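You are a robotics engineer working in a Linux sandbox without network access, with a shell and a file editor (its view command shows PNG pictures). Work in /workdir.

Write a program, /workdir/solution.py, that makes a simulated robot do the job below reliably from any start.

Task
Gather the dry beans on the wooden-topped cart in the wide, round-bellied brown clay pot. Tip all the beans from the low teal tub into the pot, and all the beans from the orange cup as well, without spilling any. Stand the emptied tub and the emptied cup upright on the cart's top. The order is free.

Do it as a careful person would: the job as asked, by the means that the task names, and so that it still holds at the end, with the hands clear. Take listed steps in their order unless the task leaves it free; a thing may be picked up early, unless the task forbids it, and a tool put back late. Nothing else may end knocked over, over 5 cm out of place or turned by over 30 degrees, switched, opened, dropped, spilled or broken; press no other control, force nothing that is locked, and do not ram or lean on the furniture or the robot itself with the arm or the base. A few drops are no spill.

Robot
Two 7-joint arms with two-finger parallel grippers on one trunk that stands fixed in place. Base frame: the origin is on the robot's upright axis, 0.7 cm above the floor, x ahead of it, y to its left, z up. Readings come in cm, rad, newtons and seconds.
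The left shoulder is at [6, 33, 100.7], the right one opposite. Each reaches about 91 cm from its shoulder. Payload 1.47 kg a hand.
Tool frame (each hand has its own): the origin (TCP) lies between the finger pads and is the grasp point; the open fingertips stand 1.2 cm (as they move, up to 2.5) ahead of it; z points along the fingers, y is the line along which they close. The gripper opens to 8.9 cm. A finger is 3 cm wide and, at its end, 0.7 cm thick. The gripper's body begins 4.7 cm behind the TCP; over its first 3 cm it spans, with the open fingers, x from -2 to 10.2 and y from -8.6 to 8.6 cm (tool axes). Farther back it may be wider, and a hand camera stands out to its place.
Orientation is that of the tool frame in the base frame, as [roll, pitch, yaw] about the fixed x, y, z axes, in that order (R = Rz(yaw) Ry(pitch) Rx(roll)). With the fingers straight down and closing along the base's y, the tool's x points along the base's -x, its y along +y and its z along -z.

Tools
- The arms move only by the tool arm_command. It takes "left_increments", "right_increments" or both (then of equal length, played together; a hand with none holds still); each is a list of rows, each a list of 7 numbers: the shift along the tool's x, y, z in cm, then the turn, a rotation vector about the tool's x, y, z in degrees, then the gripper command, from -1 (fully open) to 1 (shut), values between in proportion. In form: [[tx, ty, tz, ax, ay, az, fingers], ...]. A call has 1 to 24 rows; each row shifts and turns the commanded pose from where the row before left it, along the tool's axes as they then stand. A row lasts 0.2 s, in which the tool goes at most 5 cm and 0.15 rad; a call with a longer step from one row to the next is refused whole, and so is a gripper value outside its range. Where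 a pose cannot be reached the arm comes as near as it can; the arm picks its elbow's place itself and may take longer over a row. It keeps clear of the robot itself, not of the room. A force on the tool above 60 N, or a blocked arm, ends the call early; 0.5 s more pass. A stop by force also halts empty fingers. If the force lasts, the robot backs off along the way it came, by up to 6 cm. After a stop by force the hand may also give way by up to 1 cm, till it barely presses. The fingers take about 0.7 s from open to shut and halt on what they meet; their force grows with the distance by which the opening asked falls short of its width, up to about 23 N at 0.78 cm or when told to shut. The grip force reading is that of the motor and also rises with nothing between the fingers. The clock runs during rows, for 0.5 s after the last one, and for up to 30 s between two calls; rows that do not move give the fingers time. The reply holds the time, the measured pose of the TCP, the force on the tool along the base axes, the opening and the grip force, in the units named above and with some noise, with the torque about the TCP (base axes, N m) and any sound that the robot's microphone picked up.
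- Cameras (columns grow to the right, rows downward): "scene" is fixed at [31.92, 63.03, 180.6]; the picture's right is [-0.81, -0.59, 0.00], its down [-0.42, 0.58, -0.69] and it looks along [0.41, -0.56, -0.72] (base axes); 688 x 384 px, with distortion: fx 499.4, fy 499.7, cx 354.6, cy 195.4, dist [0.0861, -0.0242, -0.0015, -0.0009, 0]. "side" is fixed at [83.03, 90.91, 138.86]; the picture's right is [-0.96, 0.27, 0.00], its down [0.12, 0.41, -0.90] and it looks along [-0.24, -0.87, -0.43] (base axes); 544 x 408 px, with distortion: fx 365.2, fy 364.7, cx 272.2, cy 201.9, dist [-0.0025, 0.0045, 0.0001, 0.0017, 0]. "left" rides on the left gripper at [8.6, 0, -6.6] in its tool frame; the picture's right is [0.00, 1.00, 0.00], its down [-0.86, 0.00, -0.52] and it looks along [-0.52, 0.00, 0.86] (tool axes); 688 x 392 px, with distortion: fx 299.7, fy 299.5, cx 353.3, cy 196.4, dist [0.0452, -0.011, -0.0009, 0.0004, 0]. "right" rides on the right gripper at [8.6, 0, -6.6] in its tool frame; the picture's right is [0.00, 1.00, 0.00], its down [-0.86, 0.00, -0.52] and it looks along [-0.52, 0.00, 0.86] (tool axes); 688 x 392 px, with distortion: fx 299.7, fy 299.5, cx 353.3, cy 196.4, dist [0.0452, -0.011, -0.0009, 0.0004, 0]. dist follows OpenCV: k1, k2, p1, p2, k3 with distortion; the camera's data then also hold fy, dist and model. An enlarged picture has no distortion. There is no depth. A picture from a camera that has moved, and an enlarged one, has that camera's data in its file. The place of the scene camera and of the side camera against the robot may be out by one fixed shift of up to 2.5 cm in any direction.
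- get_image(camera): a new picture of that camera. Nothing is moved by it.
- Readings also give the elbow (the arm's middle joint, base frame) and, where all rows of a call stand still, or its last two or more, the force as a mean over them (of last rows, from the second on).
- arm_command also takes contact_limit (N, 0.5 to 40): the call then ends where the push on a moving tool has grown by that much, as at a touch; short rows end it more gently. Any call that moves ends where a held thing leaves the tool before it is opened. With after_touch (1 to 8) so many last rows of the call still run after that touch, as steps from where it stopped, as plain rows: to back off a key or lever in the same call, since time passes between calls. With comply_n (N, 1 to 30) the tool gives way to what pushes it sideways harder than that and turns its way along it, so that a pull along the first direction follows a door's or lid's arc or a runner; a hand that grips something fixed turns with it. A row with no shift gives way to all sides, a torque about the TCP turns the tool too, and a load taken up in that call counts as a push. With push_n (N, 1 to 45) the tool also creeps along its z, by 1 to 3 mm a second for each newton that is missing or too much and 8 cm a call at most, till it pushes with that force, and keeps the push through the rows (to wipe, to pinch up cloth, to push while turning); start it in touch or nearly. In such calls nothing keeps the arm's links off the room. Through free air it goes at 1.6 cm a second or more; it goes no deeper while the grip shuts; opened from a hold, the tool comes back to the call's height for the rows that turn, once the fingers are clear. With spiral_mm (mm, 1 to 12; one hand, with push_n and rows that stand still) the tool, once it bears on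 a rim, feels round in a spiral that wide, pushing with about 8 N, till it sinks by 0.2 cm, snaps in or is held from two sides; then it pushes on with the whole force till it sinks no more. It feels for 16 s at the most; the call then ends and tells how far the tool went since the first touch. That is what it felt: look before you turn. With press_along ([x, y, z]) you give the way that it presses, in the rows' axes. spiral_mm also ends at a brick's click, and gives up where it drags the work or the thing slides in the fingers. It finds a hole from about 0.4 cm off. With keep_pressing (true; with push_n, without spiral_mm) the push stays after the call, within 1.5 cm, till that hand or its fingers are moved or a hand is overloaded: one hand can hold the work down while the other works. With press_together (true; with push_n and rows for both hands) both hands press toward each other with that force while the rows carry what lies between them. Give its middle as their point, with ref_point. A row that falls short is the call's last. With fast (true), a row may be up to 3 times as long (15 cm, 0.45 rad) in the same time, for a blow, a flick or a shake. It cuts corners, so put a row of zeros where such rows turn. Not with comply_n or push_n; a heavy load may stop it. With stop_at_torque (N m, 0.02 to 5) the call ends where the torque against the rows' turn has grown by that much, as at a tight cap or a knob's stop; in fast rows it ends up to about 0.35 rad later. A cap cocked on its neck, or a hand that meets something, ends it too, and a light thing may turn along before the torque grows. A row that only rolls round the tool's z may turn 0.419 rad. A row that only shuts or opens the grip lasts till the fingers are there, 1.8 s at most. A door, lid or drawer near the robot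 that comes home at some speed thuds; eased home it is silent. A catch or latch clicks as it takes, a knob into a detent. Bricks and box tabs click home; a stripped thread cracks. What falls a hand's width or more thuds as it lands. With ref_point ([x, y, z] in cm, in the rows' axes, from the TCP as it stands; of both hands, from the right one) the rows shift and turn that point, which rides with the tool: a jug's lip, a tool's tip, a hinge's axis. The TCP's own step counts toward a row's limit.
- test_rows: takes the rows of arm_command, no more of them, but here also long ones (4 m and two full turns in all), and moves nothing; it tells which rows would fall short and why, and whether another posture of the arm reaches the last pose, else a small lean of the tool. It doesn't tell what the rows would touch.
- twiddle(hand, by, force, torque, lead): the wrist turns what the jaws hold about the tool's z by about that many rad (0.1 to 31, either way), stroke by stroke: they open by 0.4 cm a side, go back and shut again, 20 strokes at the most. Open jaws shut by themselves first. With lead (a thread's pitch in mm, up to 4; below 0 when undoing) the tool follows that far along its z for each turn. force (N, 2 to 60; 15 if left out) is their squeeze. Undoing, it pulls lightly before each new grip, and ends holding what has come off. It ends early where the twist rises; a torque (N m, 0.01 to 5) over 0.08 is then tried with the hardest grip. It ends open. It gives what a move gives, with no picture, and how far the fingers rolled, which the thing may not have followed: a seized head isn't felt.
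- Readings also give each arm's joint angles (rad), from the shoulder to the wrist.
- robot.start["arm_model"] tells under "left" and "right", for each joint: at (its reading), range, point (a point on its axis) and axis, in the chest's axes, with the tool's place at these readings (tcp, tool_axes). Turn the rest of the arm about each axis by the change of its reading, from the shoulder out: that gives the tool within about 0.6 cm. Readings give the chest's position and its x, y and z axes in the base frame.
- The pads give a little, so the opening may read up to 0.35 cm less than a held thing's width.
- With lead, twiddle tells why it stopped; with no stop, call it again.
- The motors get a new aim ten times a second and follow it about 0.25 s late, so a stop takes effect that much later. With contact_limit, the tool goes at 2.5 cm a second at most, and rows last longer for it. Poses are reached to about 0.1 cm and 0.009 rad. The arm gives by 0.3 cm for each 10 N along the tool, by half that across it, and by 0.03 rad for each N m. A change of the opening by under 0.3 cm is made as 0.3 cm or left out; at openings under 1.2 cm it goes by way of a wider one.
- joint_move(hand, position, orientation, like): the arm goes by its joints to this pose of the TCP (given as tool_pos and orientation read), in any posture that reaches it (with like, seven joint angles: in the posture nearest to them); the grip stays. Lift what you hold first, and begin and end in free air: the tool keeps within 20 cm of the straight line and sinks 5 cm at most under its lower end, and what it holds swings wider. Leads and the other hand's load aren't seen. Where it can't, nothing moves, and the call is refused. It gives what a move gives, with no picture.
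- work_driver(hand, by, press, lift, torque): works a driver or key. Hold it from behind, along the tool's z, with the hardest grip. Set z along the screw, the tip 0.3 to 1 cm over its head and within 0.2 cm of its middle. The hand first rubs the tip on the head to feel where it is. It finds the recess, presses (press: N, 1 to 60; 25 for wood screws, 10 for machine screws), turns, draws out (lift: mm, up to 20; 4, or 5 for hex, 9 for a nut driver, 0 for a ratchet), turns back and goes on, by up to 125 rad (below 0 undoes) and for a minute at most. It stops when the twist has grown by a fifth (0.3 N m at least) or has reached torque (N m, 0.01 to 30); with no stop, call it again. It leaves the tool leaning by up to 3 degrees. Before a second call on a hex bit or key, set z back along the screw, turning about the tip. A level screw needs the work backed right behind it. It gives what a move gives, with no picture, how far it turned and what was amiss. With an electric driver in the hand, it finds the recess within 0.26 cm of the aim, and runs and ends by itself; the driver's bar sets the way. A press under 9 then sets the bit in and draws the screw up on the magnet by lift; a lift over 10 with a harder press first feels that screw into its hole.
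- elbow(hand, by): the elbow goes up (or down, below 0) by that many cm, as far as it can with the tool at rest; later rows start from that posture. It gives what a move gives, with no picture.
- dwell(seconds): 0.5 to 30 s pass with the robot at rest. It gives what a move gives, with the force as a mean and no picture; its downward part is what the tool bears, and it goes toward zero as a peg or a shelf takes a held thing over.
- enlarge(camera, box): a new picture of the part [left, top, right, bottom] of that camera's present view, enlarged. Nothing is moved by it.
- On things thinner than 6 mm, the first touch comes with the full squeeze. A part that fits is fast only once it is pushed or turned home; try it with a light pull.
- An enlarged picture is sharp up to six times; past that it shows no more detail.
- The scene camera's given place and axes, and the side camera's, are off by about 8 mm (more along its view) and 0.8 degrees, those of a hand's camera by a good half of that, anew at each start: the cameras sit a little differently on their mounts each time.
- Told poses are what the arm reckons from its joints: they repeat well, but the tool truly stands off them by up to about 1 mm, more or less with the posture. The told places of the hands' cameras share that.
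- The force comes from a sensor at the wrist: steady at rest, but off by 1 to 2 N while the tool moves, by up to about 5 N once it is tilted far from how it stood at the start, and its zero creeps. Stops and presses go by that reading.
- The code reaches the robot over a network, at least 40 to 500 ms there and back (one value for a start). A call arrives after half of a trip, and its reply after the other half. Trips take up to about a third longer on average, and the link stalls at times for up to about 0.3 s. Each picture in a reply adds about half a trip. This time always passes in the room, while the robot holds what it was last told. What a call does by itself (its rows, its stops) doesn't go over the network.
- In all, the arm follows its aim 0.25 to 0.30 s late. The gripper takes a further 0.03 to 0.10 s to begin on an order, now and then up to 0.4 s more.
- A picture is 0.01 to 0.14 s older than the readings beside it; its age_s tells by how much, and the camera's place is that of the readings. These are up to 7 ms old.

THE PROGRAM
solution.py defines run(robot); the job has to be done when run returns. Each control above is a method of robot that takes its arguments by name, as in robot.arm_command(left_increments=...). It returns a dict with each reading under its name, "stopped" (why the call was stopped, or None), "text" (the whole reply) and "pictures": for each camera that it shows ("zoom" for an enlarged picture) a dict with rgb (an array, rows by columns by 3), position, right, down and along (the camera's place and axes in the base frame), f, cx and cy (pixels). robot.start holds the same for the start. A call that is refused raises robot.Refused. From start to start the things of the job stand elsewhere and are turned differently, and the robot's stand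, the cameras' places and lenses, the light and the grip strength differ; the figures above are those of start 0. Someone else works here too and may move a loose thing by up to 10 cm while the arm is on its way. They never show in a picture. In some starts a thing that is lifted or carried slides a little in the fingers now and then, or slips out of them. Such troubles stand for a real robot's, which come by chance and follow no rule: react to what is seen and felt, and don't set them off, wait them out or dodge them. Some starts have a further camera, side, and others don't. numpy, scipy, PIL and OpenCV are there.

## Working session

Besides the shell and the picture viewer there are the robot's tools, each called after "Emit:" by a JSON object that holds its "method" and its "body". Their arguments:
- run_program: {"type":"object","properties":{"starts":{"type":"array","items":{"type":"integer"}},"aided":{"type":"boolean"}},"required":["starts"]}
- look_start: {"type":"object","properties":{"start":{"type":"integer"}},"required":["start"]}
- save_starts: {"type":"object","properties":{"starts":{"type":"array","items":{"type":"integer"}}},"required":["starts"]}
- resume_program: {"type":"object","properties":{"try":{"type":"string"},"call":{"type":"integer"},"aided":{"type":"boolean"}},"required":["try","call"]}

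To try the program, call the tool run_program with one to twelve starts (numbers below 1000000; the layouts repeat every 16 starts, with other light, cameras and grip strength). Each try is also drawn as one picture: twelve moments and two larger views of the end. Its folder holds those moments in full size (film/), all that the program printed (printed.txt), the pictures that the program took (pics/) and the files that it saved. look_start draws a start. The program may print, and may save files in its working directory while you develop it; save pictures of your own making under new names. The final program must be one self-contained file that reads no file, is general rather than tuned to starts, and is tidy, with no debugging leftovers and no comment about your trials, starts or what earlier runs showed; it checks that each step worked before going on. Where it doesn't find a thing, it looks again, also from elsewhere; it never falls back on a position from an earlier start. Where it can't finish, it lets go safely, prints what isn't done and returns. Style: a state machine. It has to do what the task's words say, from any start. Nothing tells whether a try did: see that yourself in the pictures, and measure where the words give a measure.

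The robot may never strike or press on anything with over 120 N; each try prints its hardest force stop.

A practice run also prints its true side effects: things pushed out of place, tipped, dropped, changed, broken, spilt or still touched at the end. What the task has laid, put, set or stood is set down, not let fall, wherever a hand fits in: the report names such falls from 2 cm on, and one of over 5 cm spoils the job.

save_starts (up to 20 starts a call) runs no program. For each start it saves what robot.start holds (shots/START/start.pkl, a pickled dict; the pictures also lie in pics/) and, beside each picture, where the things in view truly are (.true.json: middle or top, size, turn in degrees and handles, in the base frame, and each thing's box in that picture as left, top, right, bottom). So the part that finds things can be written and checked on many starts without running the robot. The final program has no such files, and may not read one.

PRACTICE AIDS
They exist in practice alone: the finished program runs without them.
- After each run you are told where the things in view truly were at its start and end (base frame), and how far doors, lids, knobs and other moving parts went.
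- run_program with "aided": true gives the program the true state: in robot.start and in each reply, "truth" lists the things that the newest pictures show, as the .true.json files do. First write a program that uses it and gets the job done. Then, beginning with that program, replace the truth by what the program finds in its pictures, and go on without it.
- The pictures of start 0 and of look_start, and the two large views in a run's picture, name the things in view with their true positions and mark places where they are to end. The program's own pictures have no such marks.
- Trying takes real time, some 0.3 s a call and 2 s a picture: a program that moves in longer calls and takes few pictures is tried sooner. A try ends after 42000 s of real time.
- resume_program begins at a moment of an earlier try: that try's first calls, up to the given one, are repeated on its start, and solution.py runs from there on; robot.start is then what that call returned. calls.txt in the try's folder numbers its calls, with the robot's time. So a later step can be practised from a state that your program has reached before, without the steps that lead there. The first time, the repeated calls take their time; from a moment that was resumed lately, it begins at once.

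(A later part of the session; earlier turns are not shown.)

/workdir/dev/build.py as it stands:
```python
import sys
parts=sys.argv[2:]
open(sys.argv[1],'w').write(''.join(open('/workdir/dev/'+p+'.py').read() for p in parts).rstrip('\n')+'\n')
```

```bash
cd /workdir/dev; ls -la; cat mk.sh; cat p0_head.py; cat p1_vision.py
```

```text
total 264
drwxr-xr-x 2 agent agent  4096 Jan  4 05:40 .
drwxr-xr-x 7 agent agent  4096 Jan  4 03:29 ..
-rw-r--r-- 1 agent agent   138 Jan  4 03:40 build.py
-rw-r--r-- 1 agent agent  1709 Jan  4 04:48 c1.py
-rw-r--r-- 1 agent agent   990 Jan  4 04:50 c2.py
-rw-r--r-- 1 agent agent  1509 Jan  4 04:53 c3.py
-rw-r--r-- 1 agent agent  1089 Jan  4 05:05 c4.py
-rw-r--r-- 1 agent agent  1379 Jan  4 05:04 c5.py
-rw-r--r-- 1 agent agent  1774 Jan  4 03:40 common.py
-rw-r--r-- 1 agent agent   871 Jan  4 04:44 f1.py
-rw-r--r-- 1 agent agent  1906 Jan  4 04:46 f2.py
-rw-r--r-- 1 agent agent  2352 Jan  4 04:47 f3.py
-rw-r--r-- 1 agent agent  1323 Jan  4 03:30 kin.py
-rw-r--r-- 1 agent agent  1040 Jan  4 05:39 lv.py
-rw-r--r-- 1 agent agent   515 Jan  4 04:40 m1.py
-rw-r--r-- 1 agent agent   184 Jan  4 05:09 mk.sh
-rw-r--r-- 1 agent agent  5490 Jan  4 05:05 p0_head.py
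-rw-r--r-- 1 agent agent 17213 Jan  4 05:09 p1_vision.py
-rw-r--r-- 1 agent agent 17981 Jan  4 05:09 p2_plan.py
-rw-r--r-- 1 agent agent  6737 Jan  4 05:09 p3_body.py
-rw-r--r-- 1 agent agent 15699 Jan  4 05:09 p4_job.py
-rw-r--r-- 1 agent agent  1046 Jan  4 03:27 room.py
-rw-r--r-- 1 agent agent   855 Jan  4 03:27 room2.py
-rw-r--r-- 1 agent agent 63120 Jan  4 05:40 sol.py
-rw-r--r-- 1 agent agent   426 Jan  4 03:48 strip.py
-rw-r--r-- 1 agent agent   745 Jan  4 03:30 t1.py
-rw-r--r-- 1 agent agent   909 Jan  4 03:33 t2.py
-rw-r--r-- 1 agent agent   589 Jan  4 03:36 t3.py
-rw-r--r-- 1 agent agent  1570 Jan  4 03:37 t4.py
-rw-r--r-- 1 agent agent   926 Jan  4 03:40 t5.py
-rw-r--r-- 1 agent agent   548 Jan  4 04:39 t6.py
-rw-r--r-- 1 agent agent  1287 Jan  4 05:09 t7.py
-rw-r--r-- 1 agent agent  1339 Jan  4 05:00 t8.py
-rw-r--r-- 1 agent agent  1759 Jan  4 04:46 v0.py
-rw-r--r-- 1 agent agent  1183 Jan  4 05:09 vt.py
-rw-r--r-- 1 agent agent  2479 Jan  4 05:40 x_grip.py
-rw-r--r-- 1 agent agent  3615 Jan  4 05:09 x_log.py
-rw-r--r-- 1 agent agent  2939 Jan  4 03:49 x_phys.py
cd /workdir/dev; python3 build.py sol.py p0_head p1_vision p2_plan p3_body p4_job; python3 build.py ../solution.py p0_head p1_vision p2_plan p3_body p4_job $@; python3 -c "import sol"
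"""Tips the beans from the teal tub and the orange cup into the clay pot.

Each vessel is pinched by its wall, carried level, tipped about its lip over the
pot's mouth and stood back on the cart. Lengths are in cm and angles in rad;
poses are 4x4 matrices in the base frame.
"""
import copy
import itertools
from dataclasses import dataclass, field
from enum import Enum, auto

import cv2
import numpy as np
from scipy.spatial.transform import Rotation

HANDS = ("left", "right")
DEG = np.pi / 180


@dataclass(frozen=True)
class Shape:
    """A round thing: its outline as (radius, height) pairs from the foot up."""
    outline: tuple
    wall: float
    berth: float  # how far the arms and their load keep away from it

    @property
    def rim(self):
        return self.outline[-1][0]

    @property
    def height(self):
        return self.outline[-1][1]

    @property
    def radius(self):
        return max(r for r, _ in self.outline)

    @property
    def tiers(self):
        """The outline from its widest part up: cylinders that together fill the thing."""
        return self.outline[np.argmax([r for r, _ in self.outline]):]


SHAPES = {
    "pot": Shape(((5.6, 0.0), (8.6, 3.2), (10.0, 5.8), (10.25, 9.2), (9.7, 11.2), (8.75, 13.0)), 0.45, 0.6),
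    "tub": Shape(((4.65, 0.0), (4.88, 4.22)), 0.15, 1.0),
    "cup": Shape(((3.5, 0.0), (3.95, 7.05)), 0.3, 1.0),
    "bottle": Shape(((2.8, 0.0), (2.9, 12.5), (2.2, 14.5), (1.7, 18.0)), 0.0, 1.4),
}
VESSELS = ("tub", "cup")

# The cart's frame: origin in the middle of its top, x along it, y towards the wall.
CART_HALF = np.array([46.5, 20.5])
CART_HEIGHT = 86.0  # about; the cameras tell the rest
CART_THICKNESS = 2.0
CART = ((-47.0, -21.5, -100.0), (47.0, 21.5, 0.0))
CART_FRONT = ((-47.0, -45.0, -100.0), (47.0, 0.0, -4.0))  # doors and drawers may stand open
WALL = ((-57.0, 30.0, -100.0), (200.0, 80.0, 200.0))
FRIDGE = ((53.0, -120.0, -100.0), (150.0, -19.0, 200.0))
TRUNK_PLATE = ((-12.0, -46.0, 0.0), (17.0, 46.0, 75.0))
TRUNK_MAST = ((-12.0, -4.0, 0.0), (0.0, 4.0, 150.0))
TRUNK_HEAD = ((-16.0, -12.0, 145.0), (10.0, 12.0, 200.0))

# Balls that cover the arm with all joints at zero: link, place from the shoulder, radius.
ARM_BALLS = np.array([
    (1, 0, -1, -1, 6.5), (2, 0, 8.5, 0, 6.2), (2, 0, 7, 8, 6), (2, 0, 1, 14, 6),
    (3, 0, 0, 21, 5.7), (3, 5.3, -1, 29.3, 6), (4, 5.3, -8, 29.3, 6.3), (4, 0, -6.5, 35, 6.3),
    (4, -2.5, -1, 40, 6), (5, -2.5, 0, 46, 5), (5, -2.5, -4, 51, 4.5), (5, -2.5, -7.5, 57, 4),
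    (5, -2.5, -6.5, 63.5, 5), (6, -2.5, -0.5, 63.5, 5.3), (6, -10.1, 0, 62, 5.3),
    (6, -9.5, 0, 68, 4.8)])
# Balls that cover the half shut gripper and its camera: place in the tool frame, radius.
HAND_BALLS = np.array(
    [(x, y, z, 0.9) for x in (-0.8, 0.8) for y in (-2.2, 2.2) for z in (1.7, -0.6)]
    + [(0, y * s, z, r) for s in (-1, 1)
       for y, z, r in ((3, -2.6, 1.6), (5.6, -4.8, 1.7), (2.2, -7.2, 3.8), (1.6, -12, 4.2))]
    + [(0, 0, -16.5, 4.4), (0, -4, -16.8, 1.8), (-4, 0, -10.2, 3), (9.2, 0, -8.2, 2.2),
       (5.8, 0, -11, 1.5)])
FINGER_CORNER = np.array([-1.5, 0.0, 2.5])  # the shut fingertips' corner away from the camera
FINGER_WIDTH = 3.0
PAD_LENGTH = 4.0
WRIST_BACK = 25.0  # from the TCP
FULL_OPENING = 8.9


# ---------------------------------------------------------------- poses

def shift(x, y, z):
    x, y, z = np.broadcast_arrays(x, y, z)
    pose = np.tile(np.eye(4), x.shape + (1, 1))
    pose[..., :3, 3] = np.stack([x, y, z], -1)
    return pose


def turn(axis, angle):
    angle = np.asarray(angle, float)
    i, j = {"x": (1, 2), "y": (2, 0), "z": (0, 1)}[axis]
    pose = np.tile(np.eye(4), angle.shape + (1, 1))
    pose[..., i, i] = pose[..., j, j] = np.cos(angle)
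    pose[..., j, i], pose[..., i, j] = np.sin(angle), -np.sin(angle)
    return pose


def make_pose(rotation, position):
    pose = shift(*np.moveaxis(np.asarray(position, float), -1, 0))
    pose[..., :3, :3] = rotation
    return pose


def apply(pose, points):
    """Points (n, 3) carried by one pose or by a stack of poses."""
    return points @ np.swapaxes(pose[..., :3, :3], -1, -2) + pose[..., None, :3, 3]


def turn_between(a, b):
    """The rotation vector, in base axes, that takes pose a's attitude to b's."""
    return Rotation.from_matrix(b[..., :3, :3] @ np.swapaxes(a[..., :3, :3], -1, -2)).as_rotvec()


def blend(a, b, part):
    rotation = Rotation.from_rotvec(turn_between(a, b) * part).as_matrix() @ a[..., :3, :3]
    return make_pose(rotation, a[..., :3, 3] + part * (b[..., :3, 3] - a[..., :3, 3]))


def line(a, b, step=4.0, swing=10 * DEG):
    """Poses from just after a up to b, no more than step and swing apart."""
    far = np.linalg.norm(b[..., :3, 3] - a[..., :3, 3], axis=-1).max()
    wide = np.linalg.norm(turn_between(a, b), axis=-1).max()
    count = int(max(1, np.ceil(far / step - 1e-6), np.ceil(wide / swing - 1e-6)))
    return [blend(a, b, k / count) for k in range(1, count + 1)]


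def raised(pose, by):
    return shift(0, 0, by) @ pose


def lean(pose):
    """How far the pose's z axis is from upright."""
    return np.arccos(np.clip(pose[2, 2], -1, 1))


def circle(radius, z, count):
    angle = np.arange(count) * 2 * np.pi / count
    return np.stack([radius * np.cos(angle), radius * np.sin(angle), np.full(count, z)], -1)


def box_distance(points, box):
    low, high = np.array(box)
    out = np.maximum(low - points, points - high)
    return np.linalg.norm(np.maximum(out, 0), axis=-1) + np.minimum(out.max(-1), 0)


# ---------------------------------------------------------------- pictures

WOOD = np.array([4.3, 0.47, 0.51])  # the usual tone of the cart's top


def ramp(value, zero, one):
    return np.clip((value - zero) / (one - zero), 0, 1)


# How well a tone (light, red, yellow), taken relative to the top's, suits each surface.
LOOKS = {
    "wood": lambda light, red, yellow: (ramp(np.abs(red), 0.3, 0.1) * ramp(np.abs(yellow), 0.4, 0.15)
                                        * ramp(np.abs(light), 1.2, 0.6)),
    "tub": lambda light, red, yellow: ramp(red, -0.5, -0.85),
    "cup": lambda light, red, yellow: ramp(red, 0.0, 0.35) * ramp(light, -1.3, -0.6),
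    "pot": lambda light, red, yellow: ramp(red - yellow, 0.1, 0.35) * ramp(red, -0.4, -0.2) * ramp(light, 0.6, 0.2),
    "mouth": lambda light, red, yellow: ramp(light, -0.3, -1.0) * ramp(red, -0.5, -0.2),
    "beans in tub": lambda light, red, yellow: ramp(red, -0.6, -0.3),
    "beans in cup": lambda light, red, yellow: ramp(light, -0.8, -1.3),
    "bottle": lambda light, red, yellow: (ramp(light, -0.5, -0.15) * ramp(yellow, -0.12, -0.3) * ramp(red, -0.6, -0.45)
                                          * ramp(red - yellow, -0.15, 0.25)),
}


class View:
    """A picture and the camera that took it."""

    def __init__(self, camera, picture):
        axes = np.array([picture["right"], picture["down"], picture["along"]]).T
        self.camera = camera
        self.told = make_pose(Rotation.from_matrix(axes).as_matrix(), picture["position"])
        self.pose = self.told
        self.focal = np.array([picture["f"], picture.get("fy", picture["f"])])
        self.centre = np.array([picture["cx"], picture["cy"]])
        self.lens = np.array(picture.get("dist", np.zeros(5)))
        self.rgb = cv2.GaussianBlur(np.asarray(picture["rgb"], np.float32), (0, 0), 0.7)
        red, green, blue = cv2.split(np.log(self.rgb + 6))
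        self.tone = cv2.merge([(red + green) / 2, red - green, green - blue])
        self.wood = WOOD

    @property
    def eye(self):
        return self.pose[:3, 3]

    def project(self, points):
        seen = (points - self.eye) @ self.pose[:3, :3]
        x, y = np.moveaxis(seen[..., :2] / np.maximum(seen[..., 2:], 1e-3), -1, 0)
        k1, k2, p1, p2, k3 = self.lens
        square = np.minimum(x * x + y * y, 2.5)
        gain = 1 + square * (k1 + square * (k2 + square * k3))
        bent = np.stack([x * gain + 2 * p1 * x * y + p2 * (square + 2 * x * x),
                         y * gain + 2 * p2 * x * y + p1 * (square + 2 * y * y)], -1)
        return np.clip(bent * self.focal + self.centre, -9999, 9999)

    def without(self, *bodies):
        """The view with these convex bodies, each given by points, blanked out."""
        view = copy.copy(self)
        view.tone = self.tone.copy()
        for points in bodies:
            ahead = points[(points - self.eye) @ self.pose[:3, 2] > 1]
            if len(ahead) > 2:
                cv2.fillConvexPoly(view.tone, cv2.convexHull(np.int32(self.project(ahead).round())), (np.nan,) * 3)
        return view

    def learn_wood(self, cart):
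        tones = sample(self.tone, self.project(apply(cart, top_grid(2.0, -2.0))))
        tones = tones[(np.abs(tones - WOOD) < [0.8, 0.25, 0.3]).all(1)]
        if len(tones) > 30:
            self.wood = np.median(tones, 0)

    def suits(self, look, tones):
        return LOOKS[look](*np.moveaxis(tones - np.float32(self.wood), -1, 0))

    def normals(self, points, tangents):
        """Where an outline's points lie in the picture, and the way out of it there."""
        at = self.project(points)
        along = self.project(points + 0.02 * tangents) - at
        return at, along[..., ::-1] * [-1, 1] / np.maximum(np.linalg.norm(along, axis=-1, keepdims=True), 1e-9)

    def match(self, points, tangents, look, span):
        """The picture's edge within span pixels of each point: place, normal, strength (nan if hidden)."""
        at, out = self.normals(points, tangents)
        steps = np.arange(-span - 2, span + 2.1, 0.25)
        across = at[:, None] + steps[:, None] * out[:, None]
        rgb, tones = sample(self.rgb, across), sample(self.tone, across)
        jump = np.linalg.norm(rgb[:, 12:-4] - rgb[:, 4:-12], axis=-1)
        strength = np.tanh(jump / 15)
        if look:
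            suits = self.suits(look, tones)
            strength = strength * ramp(suits[:, :-16] - suits[:, 16:], -0.05, 0.5)
        steps = steps[8:-8]
        best = np.nan_to_num(strength * np.sqrt(jump) * (1 - 0.4 * (steps / span) ** 2)).argmax(1)
        found = np.nan_to_num(strength[np.arange(len(at)), best])
        hidden = np.isnan(strength[:, np.abs(steps) <= 1]).any(1)
        return at + steps[best, None] * out, out, np.where(hidden, np.nan, found)


def sample(image, pixels):
    """The image's values at the pixels (..., 2); nan outside it."""
    flat = np.float32(pixels).reshape(-1, 2)
    padded = np.resize(flat, (len(flat) // 256 + 1, 256, 2))
    values = cv2.remap(image, padded, None, cv2.INTER_LINEAR, borderValue=(np.nan,) * 4)
    return values.reshape(-1, image.shape[2])[:len(flat)].reshape(pixels.shape[:-1] + image.shape[2:])


def top_grid(cell, margin):
    """Points on the cart's top and a margin round it, in its frame."""
    u, v = (np.arange(-half, half + 1e-6, cell) for half in CART_HALF + margin)
    return np.stack(np.meshgrid(u, v, [0.0]), -1).reshape(-1, 3)


def nudge(values):
    """The pose given by a shift and a rotation vector."""
    return make_pose(Rotation.from_rotvec(values[3:]).as_matrix(), values[:3])


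def fit_edges(outlines, spread, spans):
    """Fits values, at first zero, so that outlines(values) lie on the pictures' edges.

    outlines gives (view, look, points, tangents) tuples; spread is how far each value may be off.
    Returns the values and, for each outline, how well each of its points was matched.
    """
    values = np.zeros(len(spread))
    for span in spans:
        matches = [view.match(points, tangents, look, span) for view, look, points, tangents in outlines(values)]

        def misses(trial):
            return [((view.project(points) - at) * out).sum(1)
                    for (view, _, points, _), (at, out, _) in zip(outlines(trial), matches)]

        miss = np.concatenate(misses(values))
        rates = np.array([np.concatenate(misses(values + step)) - miss for step in np.diag(spread) / 100]).T * 100
        strength = np.nan_to_num(np.concatenate([found for _, _, found in matches]))
        change = np.zeros(len(spread))
        for scale in np.geomspace(span, max(span / 5, 0.6), 8):
            weight = strength / (scale ** 2 + (miss + rates @ change) ** 2) / 3
            change = np.linalg.solve((rates.T * weight) @ rates + np.eye(len(spread)),
                                     -(rates.T * weight) @ miss - values / spread)
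        values = values + change * spread
    return values, [found * ramp(np.abs(miss), 3, 1.5) for miss, (_, _, found) in zip(misses(values), matches)]


# ---------------------------------------------------------------- the hand cameras' mounts

# Edges of an open finger against what lies behind it: ends in the tool frame, number of points.
FINGER_EDGES = (((1.44, 5.36, -2.0), (1.44, 5.36, -0.6), 4), ((1.44, 5.26, 0.1), (1.44, 5.26, 1.0), 4),
                ((1.44, 5.18, 1.12), (1.44, 4.69, 1.12), 5), ((1.0, 4.44, 1.05), (-1.0, 4.44, 1.05), 8),
                ((-1.43, 4.44, 0.6), (-1.43, 4.44, -1.8), 8))
MOUNT_SPREAD = np.array([0.3, 0.3, 0.5, 0.005, 0.005, 0.005])


def find_mount(view, tool):
    """How the hand's camera sits off its told pose, from where the open fingers show, and how well they do."""
    points = np.concatenate([np.linspace(*edge) for edge in FINGER_EDGES])
    tangents = np.concatenate([np.tile(np.subtract(b, a), (count, 1)) for a, b, count in FINGER_EDGES])
    points = apply(tool, np.concatenate([points, points * [1, -1, 1]]))
    tangents = np.concatenate([tangents, tangents * [-1, 1, -1]]) @ tool[:3, :3].T
    _, out = view.normals(points, tangents)
    shifts = 0.12 * np.mgrid[-9:10, -9:10, -15:16].reshape(3, -1).T
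    at = view.project(points - (shifts @ view.told[:3, :3].T)[:, None])
    jump = np.linalg.norm(sample(view.tone, at + 3 * out) - sample(view.tone, at - 3 * out), axis=-1)
    score = np.nan_to_num(np.tanh(2 * jump), nan=0.3).mean(1) - 0.003 * ((shifts / MOUNT_SPREAD[:3]) ** 2).sum(1)
    rough = shift(*shifts[score.argmax()])

    def outlines(values):
        view.pose = view.told @ rough @ nudge(values)
        return [(view, None, points, tangents)]

    values, matched = fit_edges(outlines, MOUNT_SPREAD, (6, 4, 3, 3))
    return rough @ nudge(values), np.nanmean(matched)


def finger_blocks(opening):
    """Boxes' corners, in the tool frame, round the fingers and the links behind them."""
    reach = 1.2 + 1.3 * np.sqrt(max(1 - opening / FULL_OPENING, 0))
    boxes = (((-1.55, 1.55), (-0.08, 1.0), (0.05, -4.5)), ((-1.55, 1.55), (0.0, 2.1), (-3.9, -6.0)))
    return [np.array([(x, side * (opening / 2 + y), reach + z) for x, y, z in itertools.product(*box)])
            for box in boxes for side in (-1, 1)]


# ---------------------------------------------------------------- finding the cart

FIXED_SPREAD = np.array([1.5, 1.5, 1.5, 0.01, 0.01, 0.01])


def guess_cart(views):
    """The rough pose of a rectangle of wood, as large as the top, that the views agree on."""
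    cell = 1.5
    ticks = np.arange(-150, 150, cell)
    grid = np.stack(np.meshgrid(ticks, ticks, [CART_HEIGHT]), -1)[:, :, 0]
    half = np.round(CART_HALF[::-1] / cell).astype(int)
    best = (-np.inf, None)
    for yaw in np.arange(0, 180, 3) * DEG:
        places = apply(turn("z", yaw), grid)
        score = 0.0
        for view in views:
            tones = sample(view.tone, view.project(places))
            wood = view.suits("wood", tones)
            score = score + 2 * cv2.blur(np.nan_to_num(wood - 0.7), tuple(2 * half[::-1] - 2))
            slop = 3 if view.camera in HANDS else 5
            for axis, way in itertools.product((0, 1), (-1, 1)):
                jump = np.linalg.norm((np.roll(tones, way, axis) - np.roll(tones, -way, axis)) * [1, 3, 2], axis=-1)
                edge = np.nan_to_num(ramp(jump, 0.15, 0.6) * np.roll(wood, way, axis))
                length = 2 * half[1 - axis]
                edge = cv2.dilate(cv2.blur(edge, (1, length) if axis else (length, 1)), np.ones((slop, slop)))
                score = score + np.roll(edge, -way * half[axis], axis) * (0.3 if axis else 0.5)
        if score.max() > best[0]:
            best = (score.max(), shift(*places.reshape(-1, 3)[score.argmax()]) @ turn("z", yaw))
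    cart = best[1]
    return cart if cart[:2, 1] @ cart[:2, 3] > 0 else cart @ turn("z", np.pi)


def cart_outline(cart, eye):
    """Points on the top's outline as seen from eye, and the tangents there."""
    corners = np.array([(1, -1), (1, 1), (-1, 1), (-1, -1), (1, -1)]) * CART_HALF
    seen_from = apply(np.linalg.inv(cart), eye[None])[0, :2]
    points, tangents = [], []
    for a, b in zip(corners, corners[1:]):
        faces_eye = (b - a)[::-1] * [1, -1] @ (seen_from - a) > 0
        side = np.linspace(a, b, int(np.linalg.norm(b - a) / 2))[1:-1]
        points.append(np.c_[side, np.full(len(side), -CART_THICKNESS * faces_eye)])
        tangents.append(np.tile(np.r_[b - a, 0] / np.linalg.norm(b - a), (len(side), 1)))
    return apply(cart, np.concatenate(points)), np.concatenate(tangents) @ cart[:3, :3].T


def fit_cart(views, cart):
    """The cart's exact pose and how well it shows. Also corrects the fixed cameras' poses."""
    fixed = [(view, view.pose) for view in views if view.camera not in HANDS]
    shapes = [cart_outline(cart, view.eye) for view in views]

    def move(values):
        return shift(*values[:3]) @ cart @ turn("z", values[3]) @ np.linalg.inv(cart)

    def outlines(values):
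        for (view, pose), off in zip(fixed, values[4:].reshape(-1, 6)):
            view.pose = pose @ nudge(off)
        return [(view, "wood", apply(move(values), points), tangents)
                for view, (points, tangents) in zip(views, shapes)]

    spread = np.concatenate([[3, 3, 1.5, 0.05]] + [FIXED_SPREAD] * len(fixed))
    values, matched = fit_edges(outlines, spread, (24, 16, 10, 6, 4))
    return move(values) @ cart, np.nanmean(np.concatenate(matched))


# ---------------------------------------------------------------- finding the things

SURE = {"pot": 0.45, "tub": 0.4, "cup": 0.45, "bottle": 0.7}  # the score that shows a thing at a new place


def hull(name, margin):
    """Points round a thing, in its own frame."""
    shape = SHAPES[name]
    return np.concatenate([circle(r + margin, z + margin * (2 * z / shape.height - 1), 20) for r, z in shape.outline])


def marks(name, feet, eye, count):
    """What shows of a thing that stands at feet (n, 3), as (look, points from its foot, chords)."""
    shape = SHAPES[name]
    radii, heights = np.array(shape.outline).T
    ways = circle(1, 0, count)
    reach = (((feet - eye) @ ways.T)[..., None] + radii) / np.maximum(eye[2] - feet[:, 2, None, None] - heights, 1)
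    widest = reach.argmax(-1)[..., None]
    rings = [(name, ways * radii[widest] + [0, 0, 1] * heights[widest])]
    if name == "pot":
        rings.append(("mouth", circle(shape.rim - shape.wall, shape.height, count)[None]))
    found = []
    for look, ring in rings:
        chords = np.roll(ring, -1, 1) - ring
        found.append((look, np.concatenate([ring + chords / 4, ring + chords * 3 / 4], 1), np.tile(chords, (1, 2, 1))))
    return found


def spot_scores(view, name, feet):
    """For each place, the part of the thing's outline that shows there in this view."""
    scores = []
    for look, points, chords in marks(name, feet, view.eye, 14):
        points = points + feet[:, None]
        at, out = view.normals(points, chords)
        out = out * (view.focal[0] / np.linalg.norm(points - view.eye, axis=-1, keepdims=True))
        suits = view.suits(look, view.tone)[..., None]
        inner, outer = ([sample(suits, at + step * out)[..., 0] for step in steps]
                        for steps in ((-0.2, -0.7, -1.3), (0.7, 1.4)))
        weight = np.minimum(np.linalg.norm(chords, axis=-1), 8)
        contrast = np.nan_to_num(np.max(inner, 0) - np.mean(outer, 0) - 0.1)
        scores.append((contrast * weight).sum(1) / weight.sum(1))
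    return np.mean(scores, 0)


def locate(views, name, scene):
    """The foot of the thing, wherever it stands on the cart, or None if it does not show."""
    feet = apply(scene.cart, top_grid(1.0, 0.0))
    for other, foot in scene.without(name).feet.items():
        apart = SHAPES[name].outline[0][0] + SHAPES[other].outline[0][0]
        feet = feet[np.linalg.norm((feet - foot)[:, :2], axis=1) > apart]
        if other == "pot":
            views = [view.without(foot + hull(other, 0.5)) for view in views]
    scores = np.array([spot_scores(view, name, feet) for view in views])
    needed = np.full(len(feet), SURE[name])
    if name in scene.feet:
        needed[np.linalg.norm(feet - scene.feet[name], axis=1) < 2.5] = 0.25
    excess = scores.sum(0) - needed
    best = excess.argmax()
    if excess[best] < 0:
        return None
    return fit_thing([view for view, score in zip(views, scores[:, best]) if score > 0.05], name, feet[best], 0.01)[0]


def fit_thing(views, name, foot, rise):
    """The thing's exact foot, near the given one and within about rise of its height, and how much of it shows."""
    shapes = [(k, look, points[0], chords[0])
              for k, view in enumerate(views) for look, points, chords in marks(name, foot[None], view.eye, 32)]
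    distances = np.array([np.linalg.norm(view.eye - foot) for view in views])
    errors = np.where([view.camera in HANDS for view in views], 0.005 * distances, 1.0)
    scale = (np.array([view.focal[0] for view in views]) / distances).max()

    def outlines(values):
        seen_at = foot + values[:3] + values[3:].reshape(-1, 3)
        return [(views[k], look, points + seen_at[k], chords) for k, look, points, chords in shapes]

    values, matched = fit_edges(outlines, np.r_[2, 2, rise, np.repeat(errors, 3)],
                                np.maximum(np.array([1.5, 0.8, 0.4, 0.2]) * scale, 3).round())
    return foot + values[:3], np.nan_to_num(np.concatenate(matched)).mean()


def beans_in(view, name, foot):
    """How many square cm of the upright vessel's floor beans cover, and the part of the floor in sight."""
    shape, cell = SHAPES[name], 0.1
    ticks = np.arange(-5, 5, cell)
    points = np.stack(np.meshgrid(ticks, ticks, [0.6]), -1)[:, :, 0]
    floor = np.linalg.norm(points[..., :2], axis=-1) < shape.outline[0][0] - shape.wall - 0.1
    eye = view.eye - foot
    through = points + (eye - points) * (shape.height - 0.6) / (eye[2] - 0.6)
    tones = sample(view.tone, view.project(points + foot))
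    seen = floor & (np.linalg.norm(through[..., :2], axis=-1) < shape.rim - shape.wall - 0.3) & ~np.isnan(tones[..., 0])
    beans = np.uint8(seen & (view.suits("beans in " + name, tones) > 0.5))
    return cv2.morphologyEx(beans, cv2.MORPH_OPEN, np.ones((4, 4))).sum() * cell ** 2, seen.sum() / floor.sum()
```

```bash
cd /workdir/dev; cat p2_plan.py
```

```text
# ---------------------------------------------------------------- arms and free space

class Arm:
    """Kinematics of one arm, for many postures (n, 7) at a time."""

    def __init__(self, start, hand):
        model = start["arm_model"][hand]
        chest = make_pose(np.array(start["chest axes"]).T, start["chest position"])
        self.hand = hand
        self.limits = np.array(model["range"])
        self.at = np.array(model["at"])
        self.points = apply(chest, np.array(model["point"]))
        axes = np.array(model["axis"]) @ chest[:3, :3].T
        self.axes = axes / np.linalg.norm(axes, axis=1, keepdims=True)
        self.cross = np.array([np.cross(np.eye(3), axis) for axis in self.axes])
        tool_axes = Rotation.from_matrix(np.array(model["tool_axes"]).T).as_matrix()
        self.tcp = chest @ make_pose(tool_axes, model["tcp"])
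        self.shoulder = self.points[0]
        straight = np.linalg.inv(self.links(np.zeros((1, 7)))[0])
        self.ball_link = ARM_BALLS[:, 0].astype(int) - 1
        self.ball_place = apply(straight[self.ball_link], (self.shoulder + ARM_BALLS[:, 1:4])[:, None])
        self.sense = np.sign((straight[:, :3, :3].swapaxes(1, 2) @ self.axes[..., None]).sum((1, 2)))

    def links(self, q):
        """Each link's move from where it is at the model's readings, (n, 7, 4, 4)."""
        angle = (q - self.at)[..., None, None]
        rotation = np.eye(3) + np.sin(angle) * self.cross + (1 - np.cos(angle)) * (self.cross @ self.cross)
        moves = make_pose(rotation, self.points - (rotation @ self.points[..., None])[..., 0])
        for k in range(1, 7):
            moves[:, k] = moves[:, k - 1] @ moves[:, k]
        return moves

    def tool(self, q):
        return self.links(q)[:, 6] @ self.tcp

    def balls(self, q):
        links = self.links(q)
        return np.concatenate([apply(links[:, self.ball_link], self.ball_place)[:, :, 0],
                               apply(links[:, 6] @ self.tcp, HAND_BALLS[:, :3])], 1)

    def reach(self, q, goal, rounds=3):
        """The least change of the joints that gets the tool to goal, and the error left."""
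        for k in range(rounds + 1):
            links = self.links(q)
            tool = links[:, 6] @ self.tcp
            error = np.concatenate([(goal[..., :3, 3] - tool[:, :3, 3]) / 30, turn_between(tool, goal)], 1)
            if k == rounds:
                return q, 30 * np.linalg.norm(error, axis=1)
            axes = (links[..., :3, :3] @ self.axes[..., None])[..., 0]
            points = apply(links, self.points[:, None])[:, :, 0]
            rates = np.concatenate([np.cross(axes, tool[:, None, :3, 3] - points) / 30, axes], 2)
            change = (rates @ np.linalg.solve(rates.swapaxes(1, 2) @ rates + 1e-4 * np.eye(6),
                                              error[..., None]))[..., 0]
            q = q + change / np.maximum(1, np.abs(change).max(1, keepdims=True) / 0.5)

    def postures(self, goals, swivel):
        """Elbow-up postures at the goal poses, the elbow swung aside by about swivel."""
        wrist = goals[:, :3, 3] - WRIST_BACK * goals[:, :3, 2] - self.shoulder
        q = np.tile([0.0, 0.3, 0.0, 1.5, 0.0, 0.9, 0.0], (len(goals), 1))
        q[:, 0] = np.arctan2(wrist[:, 1], wrist[:, 0]) - swivel
        q[:, 2] = swivel
        q = q * self.sense
        first = self.tool(q)
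        for part in np.linspace(0.1, 1, 10):
            q, _ = self.reach(q, blend(first, goals, part), 1)
        q, error = self.reach(q, goals, 5)
        q[:, ::2] = (q[:, ::2] + np.pi) % (2 * np.pi) - np.pi
        return q, error

    def ease(self, q):
        """Room left to the joint stops and to the stretched arm, in cm-like units."""
        stops = np.minimum(q - self.limits[:, 0], self.limits[:, 1] - q).min(1)
        return np.minimum(10 * (stops - 0.15), 8 * (q[:, 3] - 0.6))


BALL_RADII = np.concatenate([ARM_BALLS[:, 4], HAND_BALLS[:, 3]])


@dataclass
class Scene:
    """The cart's pose and the foot of each thing that stands on it."""
    cart: np.ndarray
    feet: dict = field(default_factory=dict)

    @property
    def top(self):
        return self.cart[2, 3]

    def set_top(self, height):
        self.cart = raised(self.cart, height - self.top)
        self.feet = {name: np.r_[foot[:2], height] for name, foot in self.feet.items()}

    def without(self, name):
        return Scene(self.cart, {n: foot for n, foot in self.feet.items() if n != name})

    def inset(self, points):
        """How far inside the top's edges the points are."""
        return (CART_HALF - np.abs(apply(np.linalg.inv(self.cart), points)[..., :2])).min(-1)

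    def room(self, points, top_counts=True):
        """Distance from the points to the furniture and the things, less their berths."""
        local = apply(np.linalg.inv(self.cart), points)
        gaps = [box_distance(local, WALL) - 3, box_distance(local, FRIDGE) - 3]
        if top_counts:
            gaps += [box_distance(local, CART) + 2 * np.clip(local[..., 2], 0, 3) - 4,
                     box_distance(local, CART_FRONT) - 2]
        for name, foot in self.feet.items():
            shape = SHAPES[name]
            far = np.hypot(points[..., 0] - foot[0], points[..., 1] - foot[1])
            for radius, height in shape.tiers:
                aside, above = far - radius, points[..., 2] - foot[2] - height
                gap = np.hypot(np.maximum(aside, 0), np.maximum(above, 0))
                gaps.append(gap + np.minimum(np.maximum(aside, above), 0) - shape.berth)
        return np.min(gaps, 0)


def skin(name):
    """Points on a vessel's wall, in its own frame."""
    (foot, _), (rim, height) = SHAPES[name].outline
    return np.concatenate([circle(foot + part * (rim - foot), part * height, 12) for part in (0, 0.5, 1)])


class Space:
    """Rates one arm's postures and paths by their slack: at least 0 is safe, more is better."""
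    AMPLE = 4.0

    def __init__(self, arm, scene, other_balls=None):
        self.arm, self.scene = arm, scene
        self.other = np.full((len(BALL_RADII), 3), 1e3) if other_balls is None else other_balls

    def slack(self, q, load=None):
        """load: points of a held vessel in the tool frame, (n, k, 3)."""
        balls = self.arm.balls(q)
        slack = np.minimum(self.arm.ease(q), (self.scene.room(balls) - BALL_RADII).min(1))
        trunk = np.min([box_distance(balls[:, 4:], box) for box in (TRUNK_PLATE, TRUNK_MAST, TRUNK_HEAD)], 0)
        slack = np.minimum(slack, (trunk - BALL_RADII[4:] - 2).min(1))
        large = BALL_RADII > 2
        own = balls[:, large]
        slack = np.minimum(slack, ball_gap(own, BALL_RADII[large], self.other[large], BALL_RADII[large]) - 4)
        slack = np.minimum(slack, ball_gap(own[:, 11:], BALL_RADII[large][11:], own[:, :5], BALL_RADII[:5]) - 2)
        if load is not None:
            points = apply(self.arm.tool(q), load)
            slack = np.minimum(slack, self.scene.room(points, False).min(1))
            slack = np.minimum(slack, ball_gap(points[:, ::3], 0, self.other[large], BALL_RADII[large]) - 4)
        return np.minimum(slack, self.AMPLE)

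    def follow(self, q, path, load=None, grace=0.0):
        """Plays tool paths (a list of (n, 4, 4)) as the robot does: last postures, least slack plus grace."""
        q, slack = q.copy(), np.full(len(q), self.AMPLE)
        for goals in path:
            live = np.flatnonzero(slack >= 0)
            if not len(live):
                break
            new, error = self.arm.reach(q[live], np.broadcast_to(goals, (len(q), 4, 4))[live])
            pace = 12 * (0.7 - np.abs(new - q[live]).max(1))
            here = self.slack(new, None if load is None else load[live]) + grace
            slack[live] = np.where(error < 0.2, np.min([slack[live], pace, here], 0), -9)
            q[live] = new
        return q, slack

    def swing(self, a, b):
        """The least slack on the straight way by the joints from posture a to b."""
        count = int(np.abs(b - a).max() / 0.06) + 2
        return self.slack(np.linspace(a, b, count)[1:]).min()


def ball_gap(a, a_radii, b, b_radii):
    """The least gap between two sets of balls, for each of a stack of sets."""
    square = (a * a).sum(-1)[..., None] + (b * b).sum(-1)[..., None, :] - 2 * a @ np.swapaxes(b, -1, -2)
    return (np.sqrt(np.maximum(square, 0)) - np.reshape(a_radii, (-1, 1)) - b_radii).min((-1, -2))


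# ---------------------------------------------------------------- grips, pours and places

PINCH_DEPTH = {"tub": 2.4, "cup": 3.1}  # the fingers' lowest corner under the rim
PINCH_OPENING = 3.4
PITCHES = np.array([24, 30, 37, 45, 54, 63]) * DEG
FULL_TILT = 130 * DEG
LIP_BACK = 2.0  # the lip stays this far short of the pot's middle
LIP_CLEAR = 2.5  # what the vessel and the hand keep over the pot's rim
CLEAR_HEIGHT = 5.0  # lifted by this, the fingers are well over the rim
CARRY_HEIGHT = SHAPES["pot"].height + LIP_CLEAR


@dataclass
class Grip:
    """A way to take a vessel: the tool's pose in its frame, its heading, the posture above it."""
    hand: str
    hold: np.ndarray
    heading: float
    hover: np.ndarray
    score: float

    def tool_at(self, foot):
        return shift(*foot) @ turn("z", self.heading) @ self.hold


@dataclass
class Pour:
    """A way to tip a vessel: its heading, the lip's bearing on it, its turn for each rad of tilt."""
    heading: float
    lip: float
    veer: float


def worth(slack):
    return 2.5 * np.sqrt(np.maximum(slack, 0))


def bearing(way):
    return np.arctan2(way[..., 1], way[..., 0])


def choices(*options):
    """All combinations of the options, one array for each."""
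    return np.array(list(itertools.product(*options))).T


def tool_attitude(heading, pitch):
    """Fingers pointing along heading and down by pitch, the camera on top."""
    return turn("z", heading) @ turn("y", np.pi / 2 + pitch) @ turn("z", np.pi)


def pinch(name, pitch, side):
    """The tool's pose in the vessel's frame when it pinches the wall on that side (1 is left)."""
    shape = SHAPES[name]
    depth = np.minimum(PINCH_DEPTH[name], PAD_LENGTH * np.sin(pitch))
    rear = -depth / np.tan(pitch)
    front = np.minimum(depth * np.tan(pitch), FINGER_WIDTH * np.sin(pitch))
    inner = np.sqrt((shape.rim - shape.wall) ** 2 - ((front - rear) / 2) ** 2)
    corner = shift(-(front + rear) / 2, side * (shape.rim + inner) / 2, shape.height - depth)
    taper = np.arctan((shape.rim - shape.outline[0][0]) / shape.height)
    return corner @ turn("x", -side * taper) @ tool_attitude(0, pitch) @ shift(*-FINGER_CORNER)


def held_skin(name, hold):
    """Points on the held vessel's wall, in the tool frame."""
    return apply(np.linalg.inv(hold), skin(name))


def pour_path(name, hold, pot, pour, tilts):
    """Tool poses, one for each tilt, that tip the vessel about its lip over the pot's mouth.

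    Also gives how high over the rim the lip is while the beans run. Works on stacks of pours too.
    """
    shape, mouth = SHAPES[name], SHAPES["pot"]
    hand, wall = apply(hold, HAND_BALLS[:, :3]), skin(name)
    points = np.concatenate([hand, np.broadcast_to(wall, hand.shape[:-2] + wall.shape)], -2)
    keep = np.concatenate([HAND_BALLS[:, 3], np.zeros(len(wall))]) + LIP_CLEAR
    path, drop = [], LIP_CLEAR
    for tilt in tilts:
        vessel = (turn("z", pour.heading + pour.lip + pour.veer * tilt) @ shift(-LIP_BACK, 0, 0) @ turn("y", tilt)
                  @ shift(-shape.rim, 0, -shape.height) @ turn("z", -pour.lip))
        placed = apply(vessel, points)
        aside = np.maximum(np.linalg.norm(placed[..., :2], axis=-1) - mouth.radius, 0)
        need = np.where(aside < keep, np.sqrt(np.maximum(keep ** 2 - aside ** 2, 0)), keep - aside)
        height = (need - placed[..., 2]).max(-1)
        path.append(shift(pot[0], pot[1], pot[2] + mouth.height + height) @ vessel @ hold)
        if tilt > 75 * DEG:
            drop = np.maximum(drop, height)
    return path, drop


def carry_path(hold, a, b):
    """Tool poses that carry the vessel along a straight line, from tool pose a to b."""
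    vessel = np.linalg.inv(hold)
    return [pose @ hold for pose in line(a @ vessel, b @ vessel, 5.0, 12 * DEG)]


def rate_grips(space, name, foot, step):
    """The better ways for this arm to take the vessel and lift it, from headings step apart."""
    outward = bearing(foot - space.arm.shoulder)
    heading, pitch, side, swivel, pull = choices(
        outward + np.arange(-1.9, 1.9, step), PITCHES, (-1, 1), (-0.7, 0, 0.7), (0, 7))
    hold = pinch(name, pitch, side)
    down = shift(*foot) @ turn("z", heading) @ hold
    clear = raised(down, CLEAR_HEIGHT)
    up = shift(-pull * np.cos(outward), -pull * np.sin(outward), CARRY_HEIGHT) @ down
    hover, error = space.arm.postures(up, swivel)
    _, slack = space.follow(hover, [up] + line(up, clear) + line(clear, down), held_skin(name, hold))
    score = (worth(slack) - 4 * np.abs(pitch - 53 * DEG) - 0.3 * np.abs(swivel) - 0.3 * np.abs(heading - outward)
             - 0.04 * pull)
    order = np.argsort(-score)
    order = order[(slack[order] >= 0) & (error[order] < 0.1)]
    return [Grip(space.arm.hand, hold[k], heading[k], hover[k], score[k])
            for kind in PITCHES for k in order[pitch[order] == kind][:24]]


def rate_pours(space, name, q, hold):
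    """The ways to pour from lifted postures q with their holds, as (score, index, Pour, last posture)."""
    pot, shoulder = space.scene.feet["pot"], space.arm.shoulder
    tool = space.arm.tool(q)
    index, offset, ahead, veer = choices(
        range(len(q)), np.arange(-90, 91, 15) * DEG, np.arange(0, 61, 20) * DEG, (0, 0.35, 0.7))
    index = index.astype(int)
    side = np.sign(hold[index, 1, 3])
    pours = np.array([bearing(pot - shoulder) + offset, side * (ahead - np.pi / 2), -side * veer])
    rough, drop = pour_path(name, hold[index], pot, Pour(*pours), np.linspace(0, FULL_TILT, 4))
    wrists = np.array([pose[:, :3, 3] - WRIST_BACK * pose[:, :3, 2] for pose in rough])
    span = np.linalg.norm(wrists - shoulder, axis=-1).max(0)
    free = space.scene.room(wrists[:, :, None]).min((0, 2)) - 6
    for pose in rough:
        free = np.minimum(free, (space.scene.room(apply(pose, HAND_BALLS[-7:, :3])) - HAND_BALLS[-7:, 3]).min(1))
    swing = np.linalg.norm(turn_between(tool[index], rough[0]), axis=-1)
    merit = -0.35 * (drop - LIP_CLEAR) - 0.4 * swing - 0.3 * veer
    promise = (merit + np.minimum(free, 3) - 0.25 * np.maximum(span - 58, 0)
               + np.random.default_rng(0).uniform(0, 2, len(merit)))
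    likely = np.flatnonzero((span < 67) & (free > 0) & (drop < 9) & (swing < 150 * DEG))
    likely = likely[np.argsort(-promise[likely])][:1200]
    if not len(likely):
        return []
    index, pours, merit = index[likely], pours[:, likely], merit[likely]
    tipping, _ = pour_path(name, hold[index], pot, Pour(*pours), np.linspace(0, FULL_TILT, 12))
    last, slack = space.follow(q[index], carry_path(hold[index], tool[index], tipping[0]) + tipping[1:],
                               held_skin(name, hold[index]))
    return [(worth(slack[k]) + merit[k], index[k], Pour(*pours[:, k]), last[k]) for k in np.flatnonzero(slack >= 0)]


def plan_vessel(space, name, foot, step):
    """The best grip from which this arm can pour, as (score, Grip, postures it passes), or None."""
    grips = rate_grips(space, name, foot, step)
    if not grips:
        return None
    pours = rate_pours(space, name, np.array([g.hover for g in grips]), np.array([g.hold for g in grips]))
    return max(((score + grips[k].score, grips[k], np.linspace(grips[k].hover, last, 5))
                for score, k, _, last in pours), key=lambda plan: plan[0], default=None)


def plan_place(space, name, q, hold, wish):
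    """A pose near wish for the held vessel to stand in, on a free part of the top, or None."""
    scene, tool = space.scene, space.arm.tool(q[None])[0]
    x, y, twist = choices(np.arange(-18, 19, 2.0), np.arange(-18, 19, 2.0), np.array([-40, -20, 0, 20, 40]) * DEG)
    vessel = shift(x, y, 0) @ wish @ turn("z", twist)
    inset = scene.inset(vessel[:, :3, 3]) - SHAPES[name].radius
    room = scene.room(apply(vessel, skin(name)), False).min(1)
    merit = np.minimum(inset, 2.5) - 0.25 * np.hypot(x, y) - 0.8 * np.abs(twist)
    likely = np.flatnonzero((inset > 0.8) & (room > 0))
    likely = likely[np.argsort(-merit[likely])][:500]
    if not len(likely):
        return None
    down, holds = vessel[likely] @ hold, np.tile(hold, (len(likely), 1, 1))
    up = raised(down, CARRY_HEIGHT)
    path = carry_path(holds, np.tile(tool, (len(likely), 1, 1)), up) + line(up, down)
    _, slack = space.follow(np.tile(q, (len(likely), 1)), path, held_skin(name, holds))
    score = np.where(slack >= 0, worth(slack) + merit[likely], -np.inf)
    return vessel[likely[score.argmax()]] if slack.max() >= 0 else None


def plan_lookouts(space, q, target, avoid=None):
    """Postures high up from which the hand's camera sees target, the best first.

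    avoid holds the balls of the postures that the other arm will pass.
    """
    arm = space.arm
    way, far, high, swivel = choices(np.arange(-20, 101, 30) * DEG, (10, 18, 26), (50, 58), (-0.5, 0, 0.5))
    way = way * np.sign(arm.shoulder[1])
    wrist = np.stack([arm.shoulder[0] + far * np.cos(way), arm.shoulder[1] + far * np.sin(way),
                      space.scene.top + high], -1)
    aim = target - wrist
    pitch = np.arctan2(-aim[:, 2], np.linalg.norm(aim[:, :2], axis=1)) - 8 * DEG
    goals = shift(*wrist.T) @ tool_attitude(bearing(aim), pitch) @ shift(0, 0, WRIST_BACK)
    postures, error = arm.postures(goals, swivel)
    slack = np.where(error < 0.1, space.slack(postures), -1)
    score = worth(slack) - 0.4 * np.abs(postures - q).max(1)
    if avoid is not None:
        gap = ball_gap(arm.balls(postures)[:, None], BALL_RADII, avoid, BALL_RADII).min(1)
        score = score + 0.5 * np.minimum(gap, 16)
    return [postures[k] for k in np.argsort(-score) if slack[k] >= 0.5]
```

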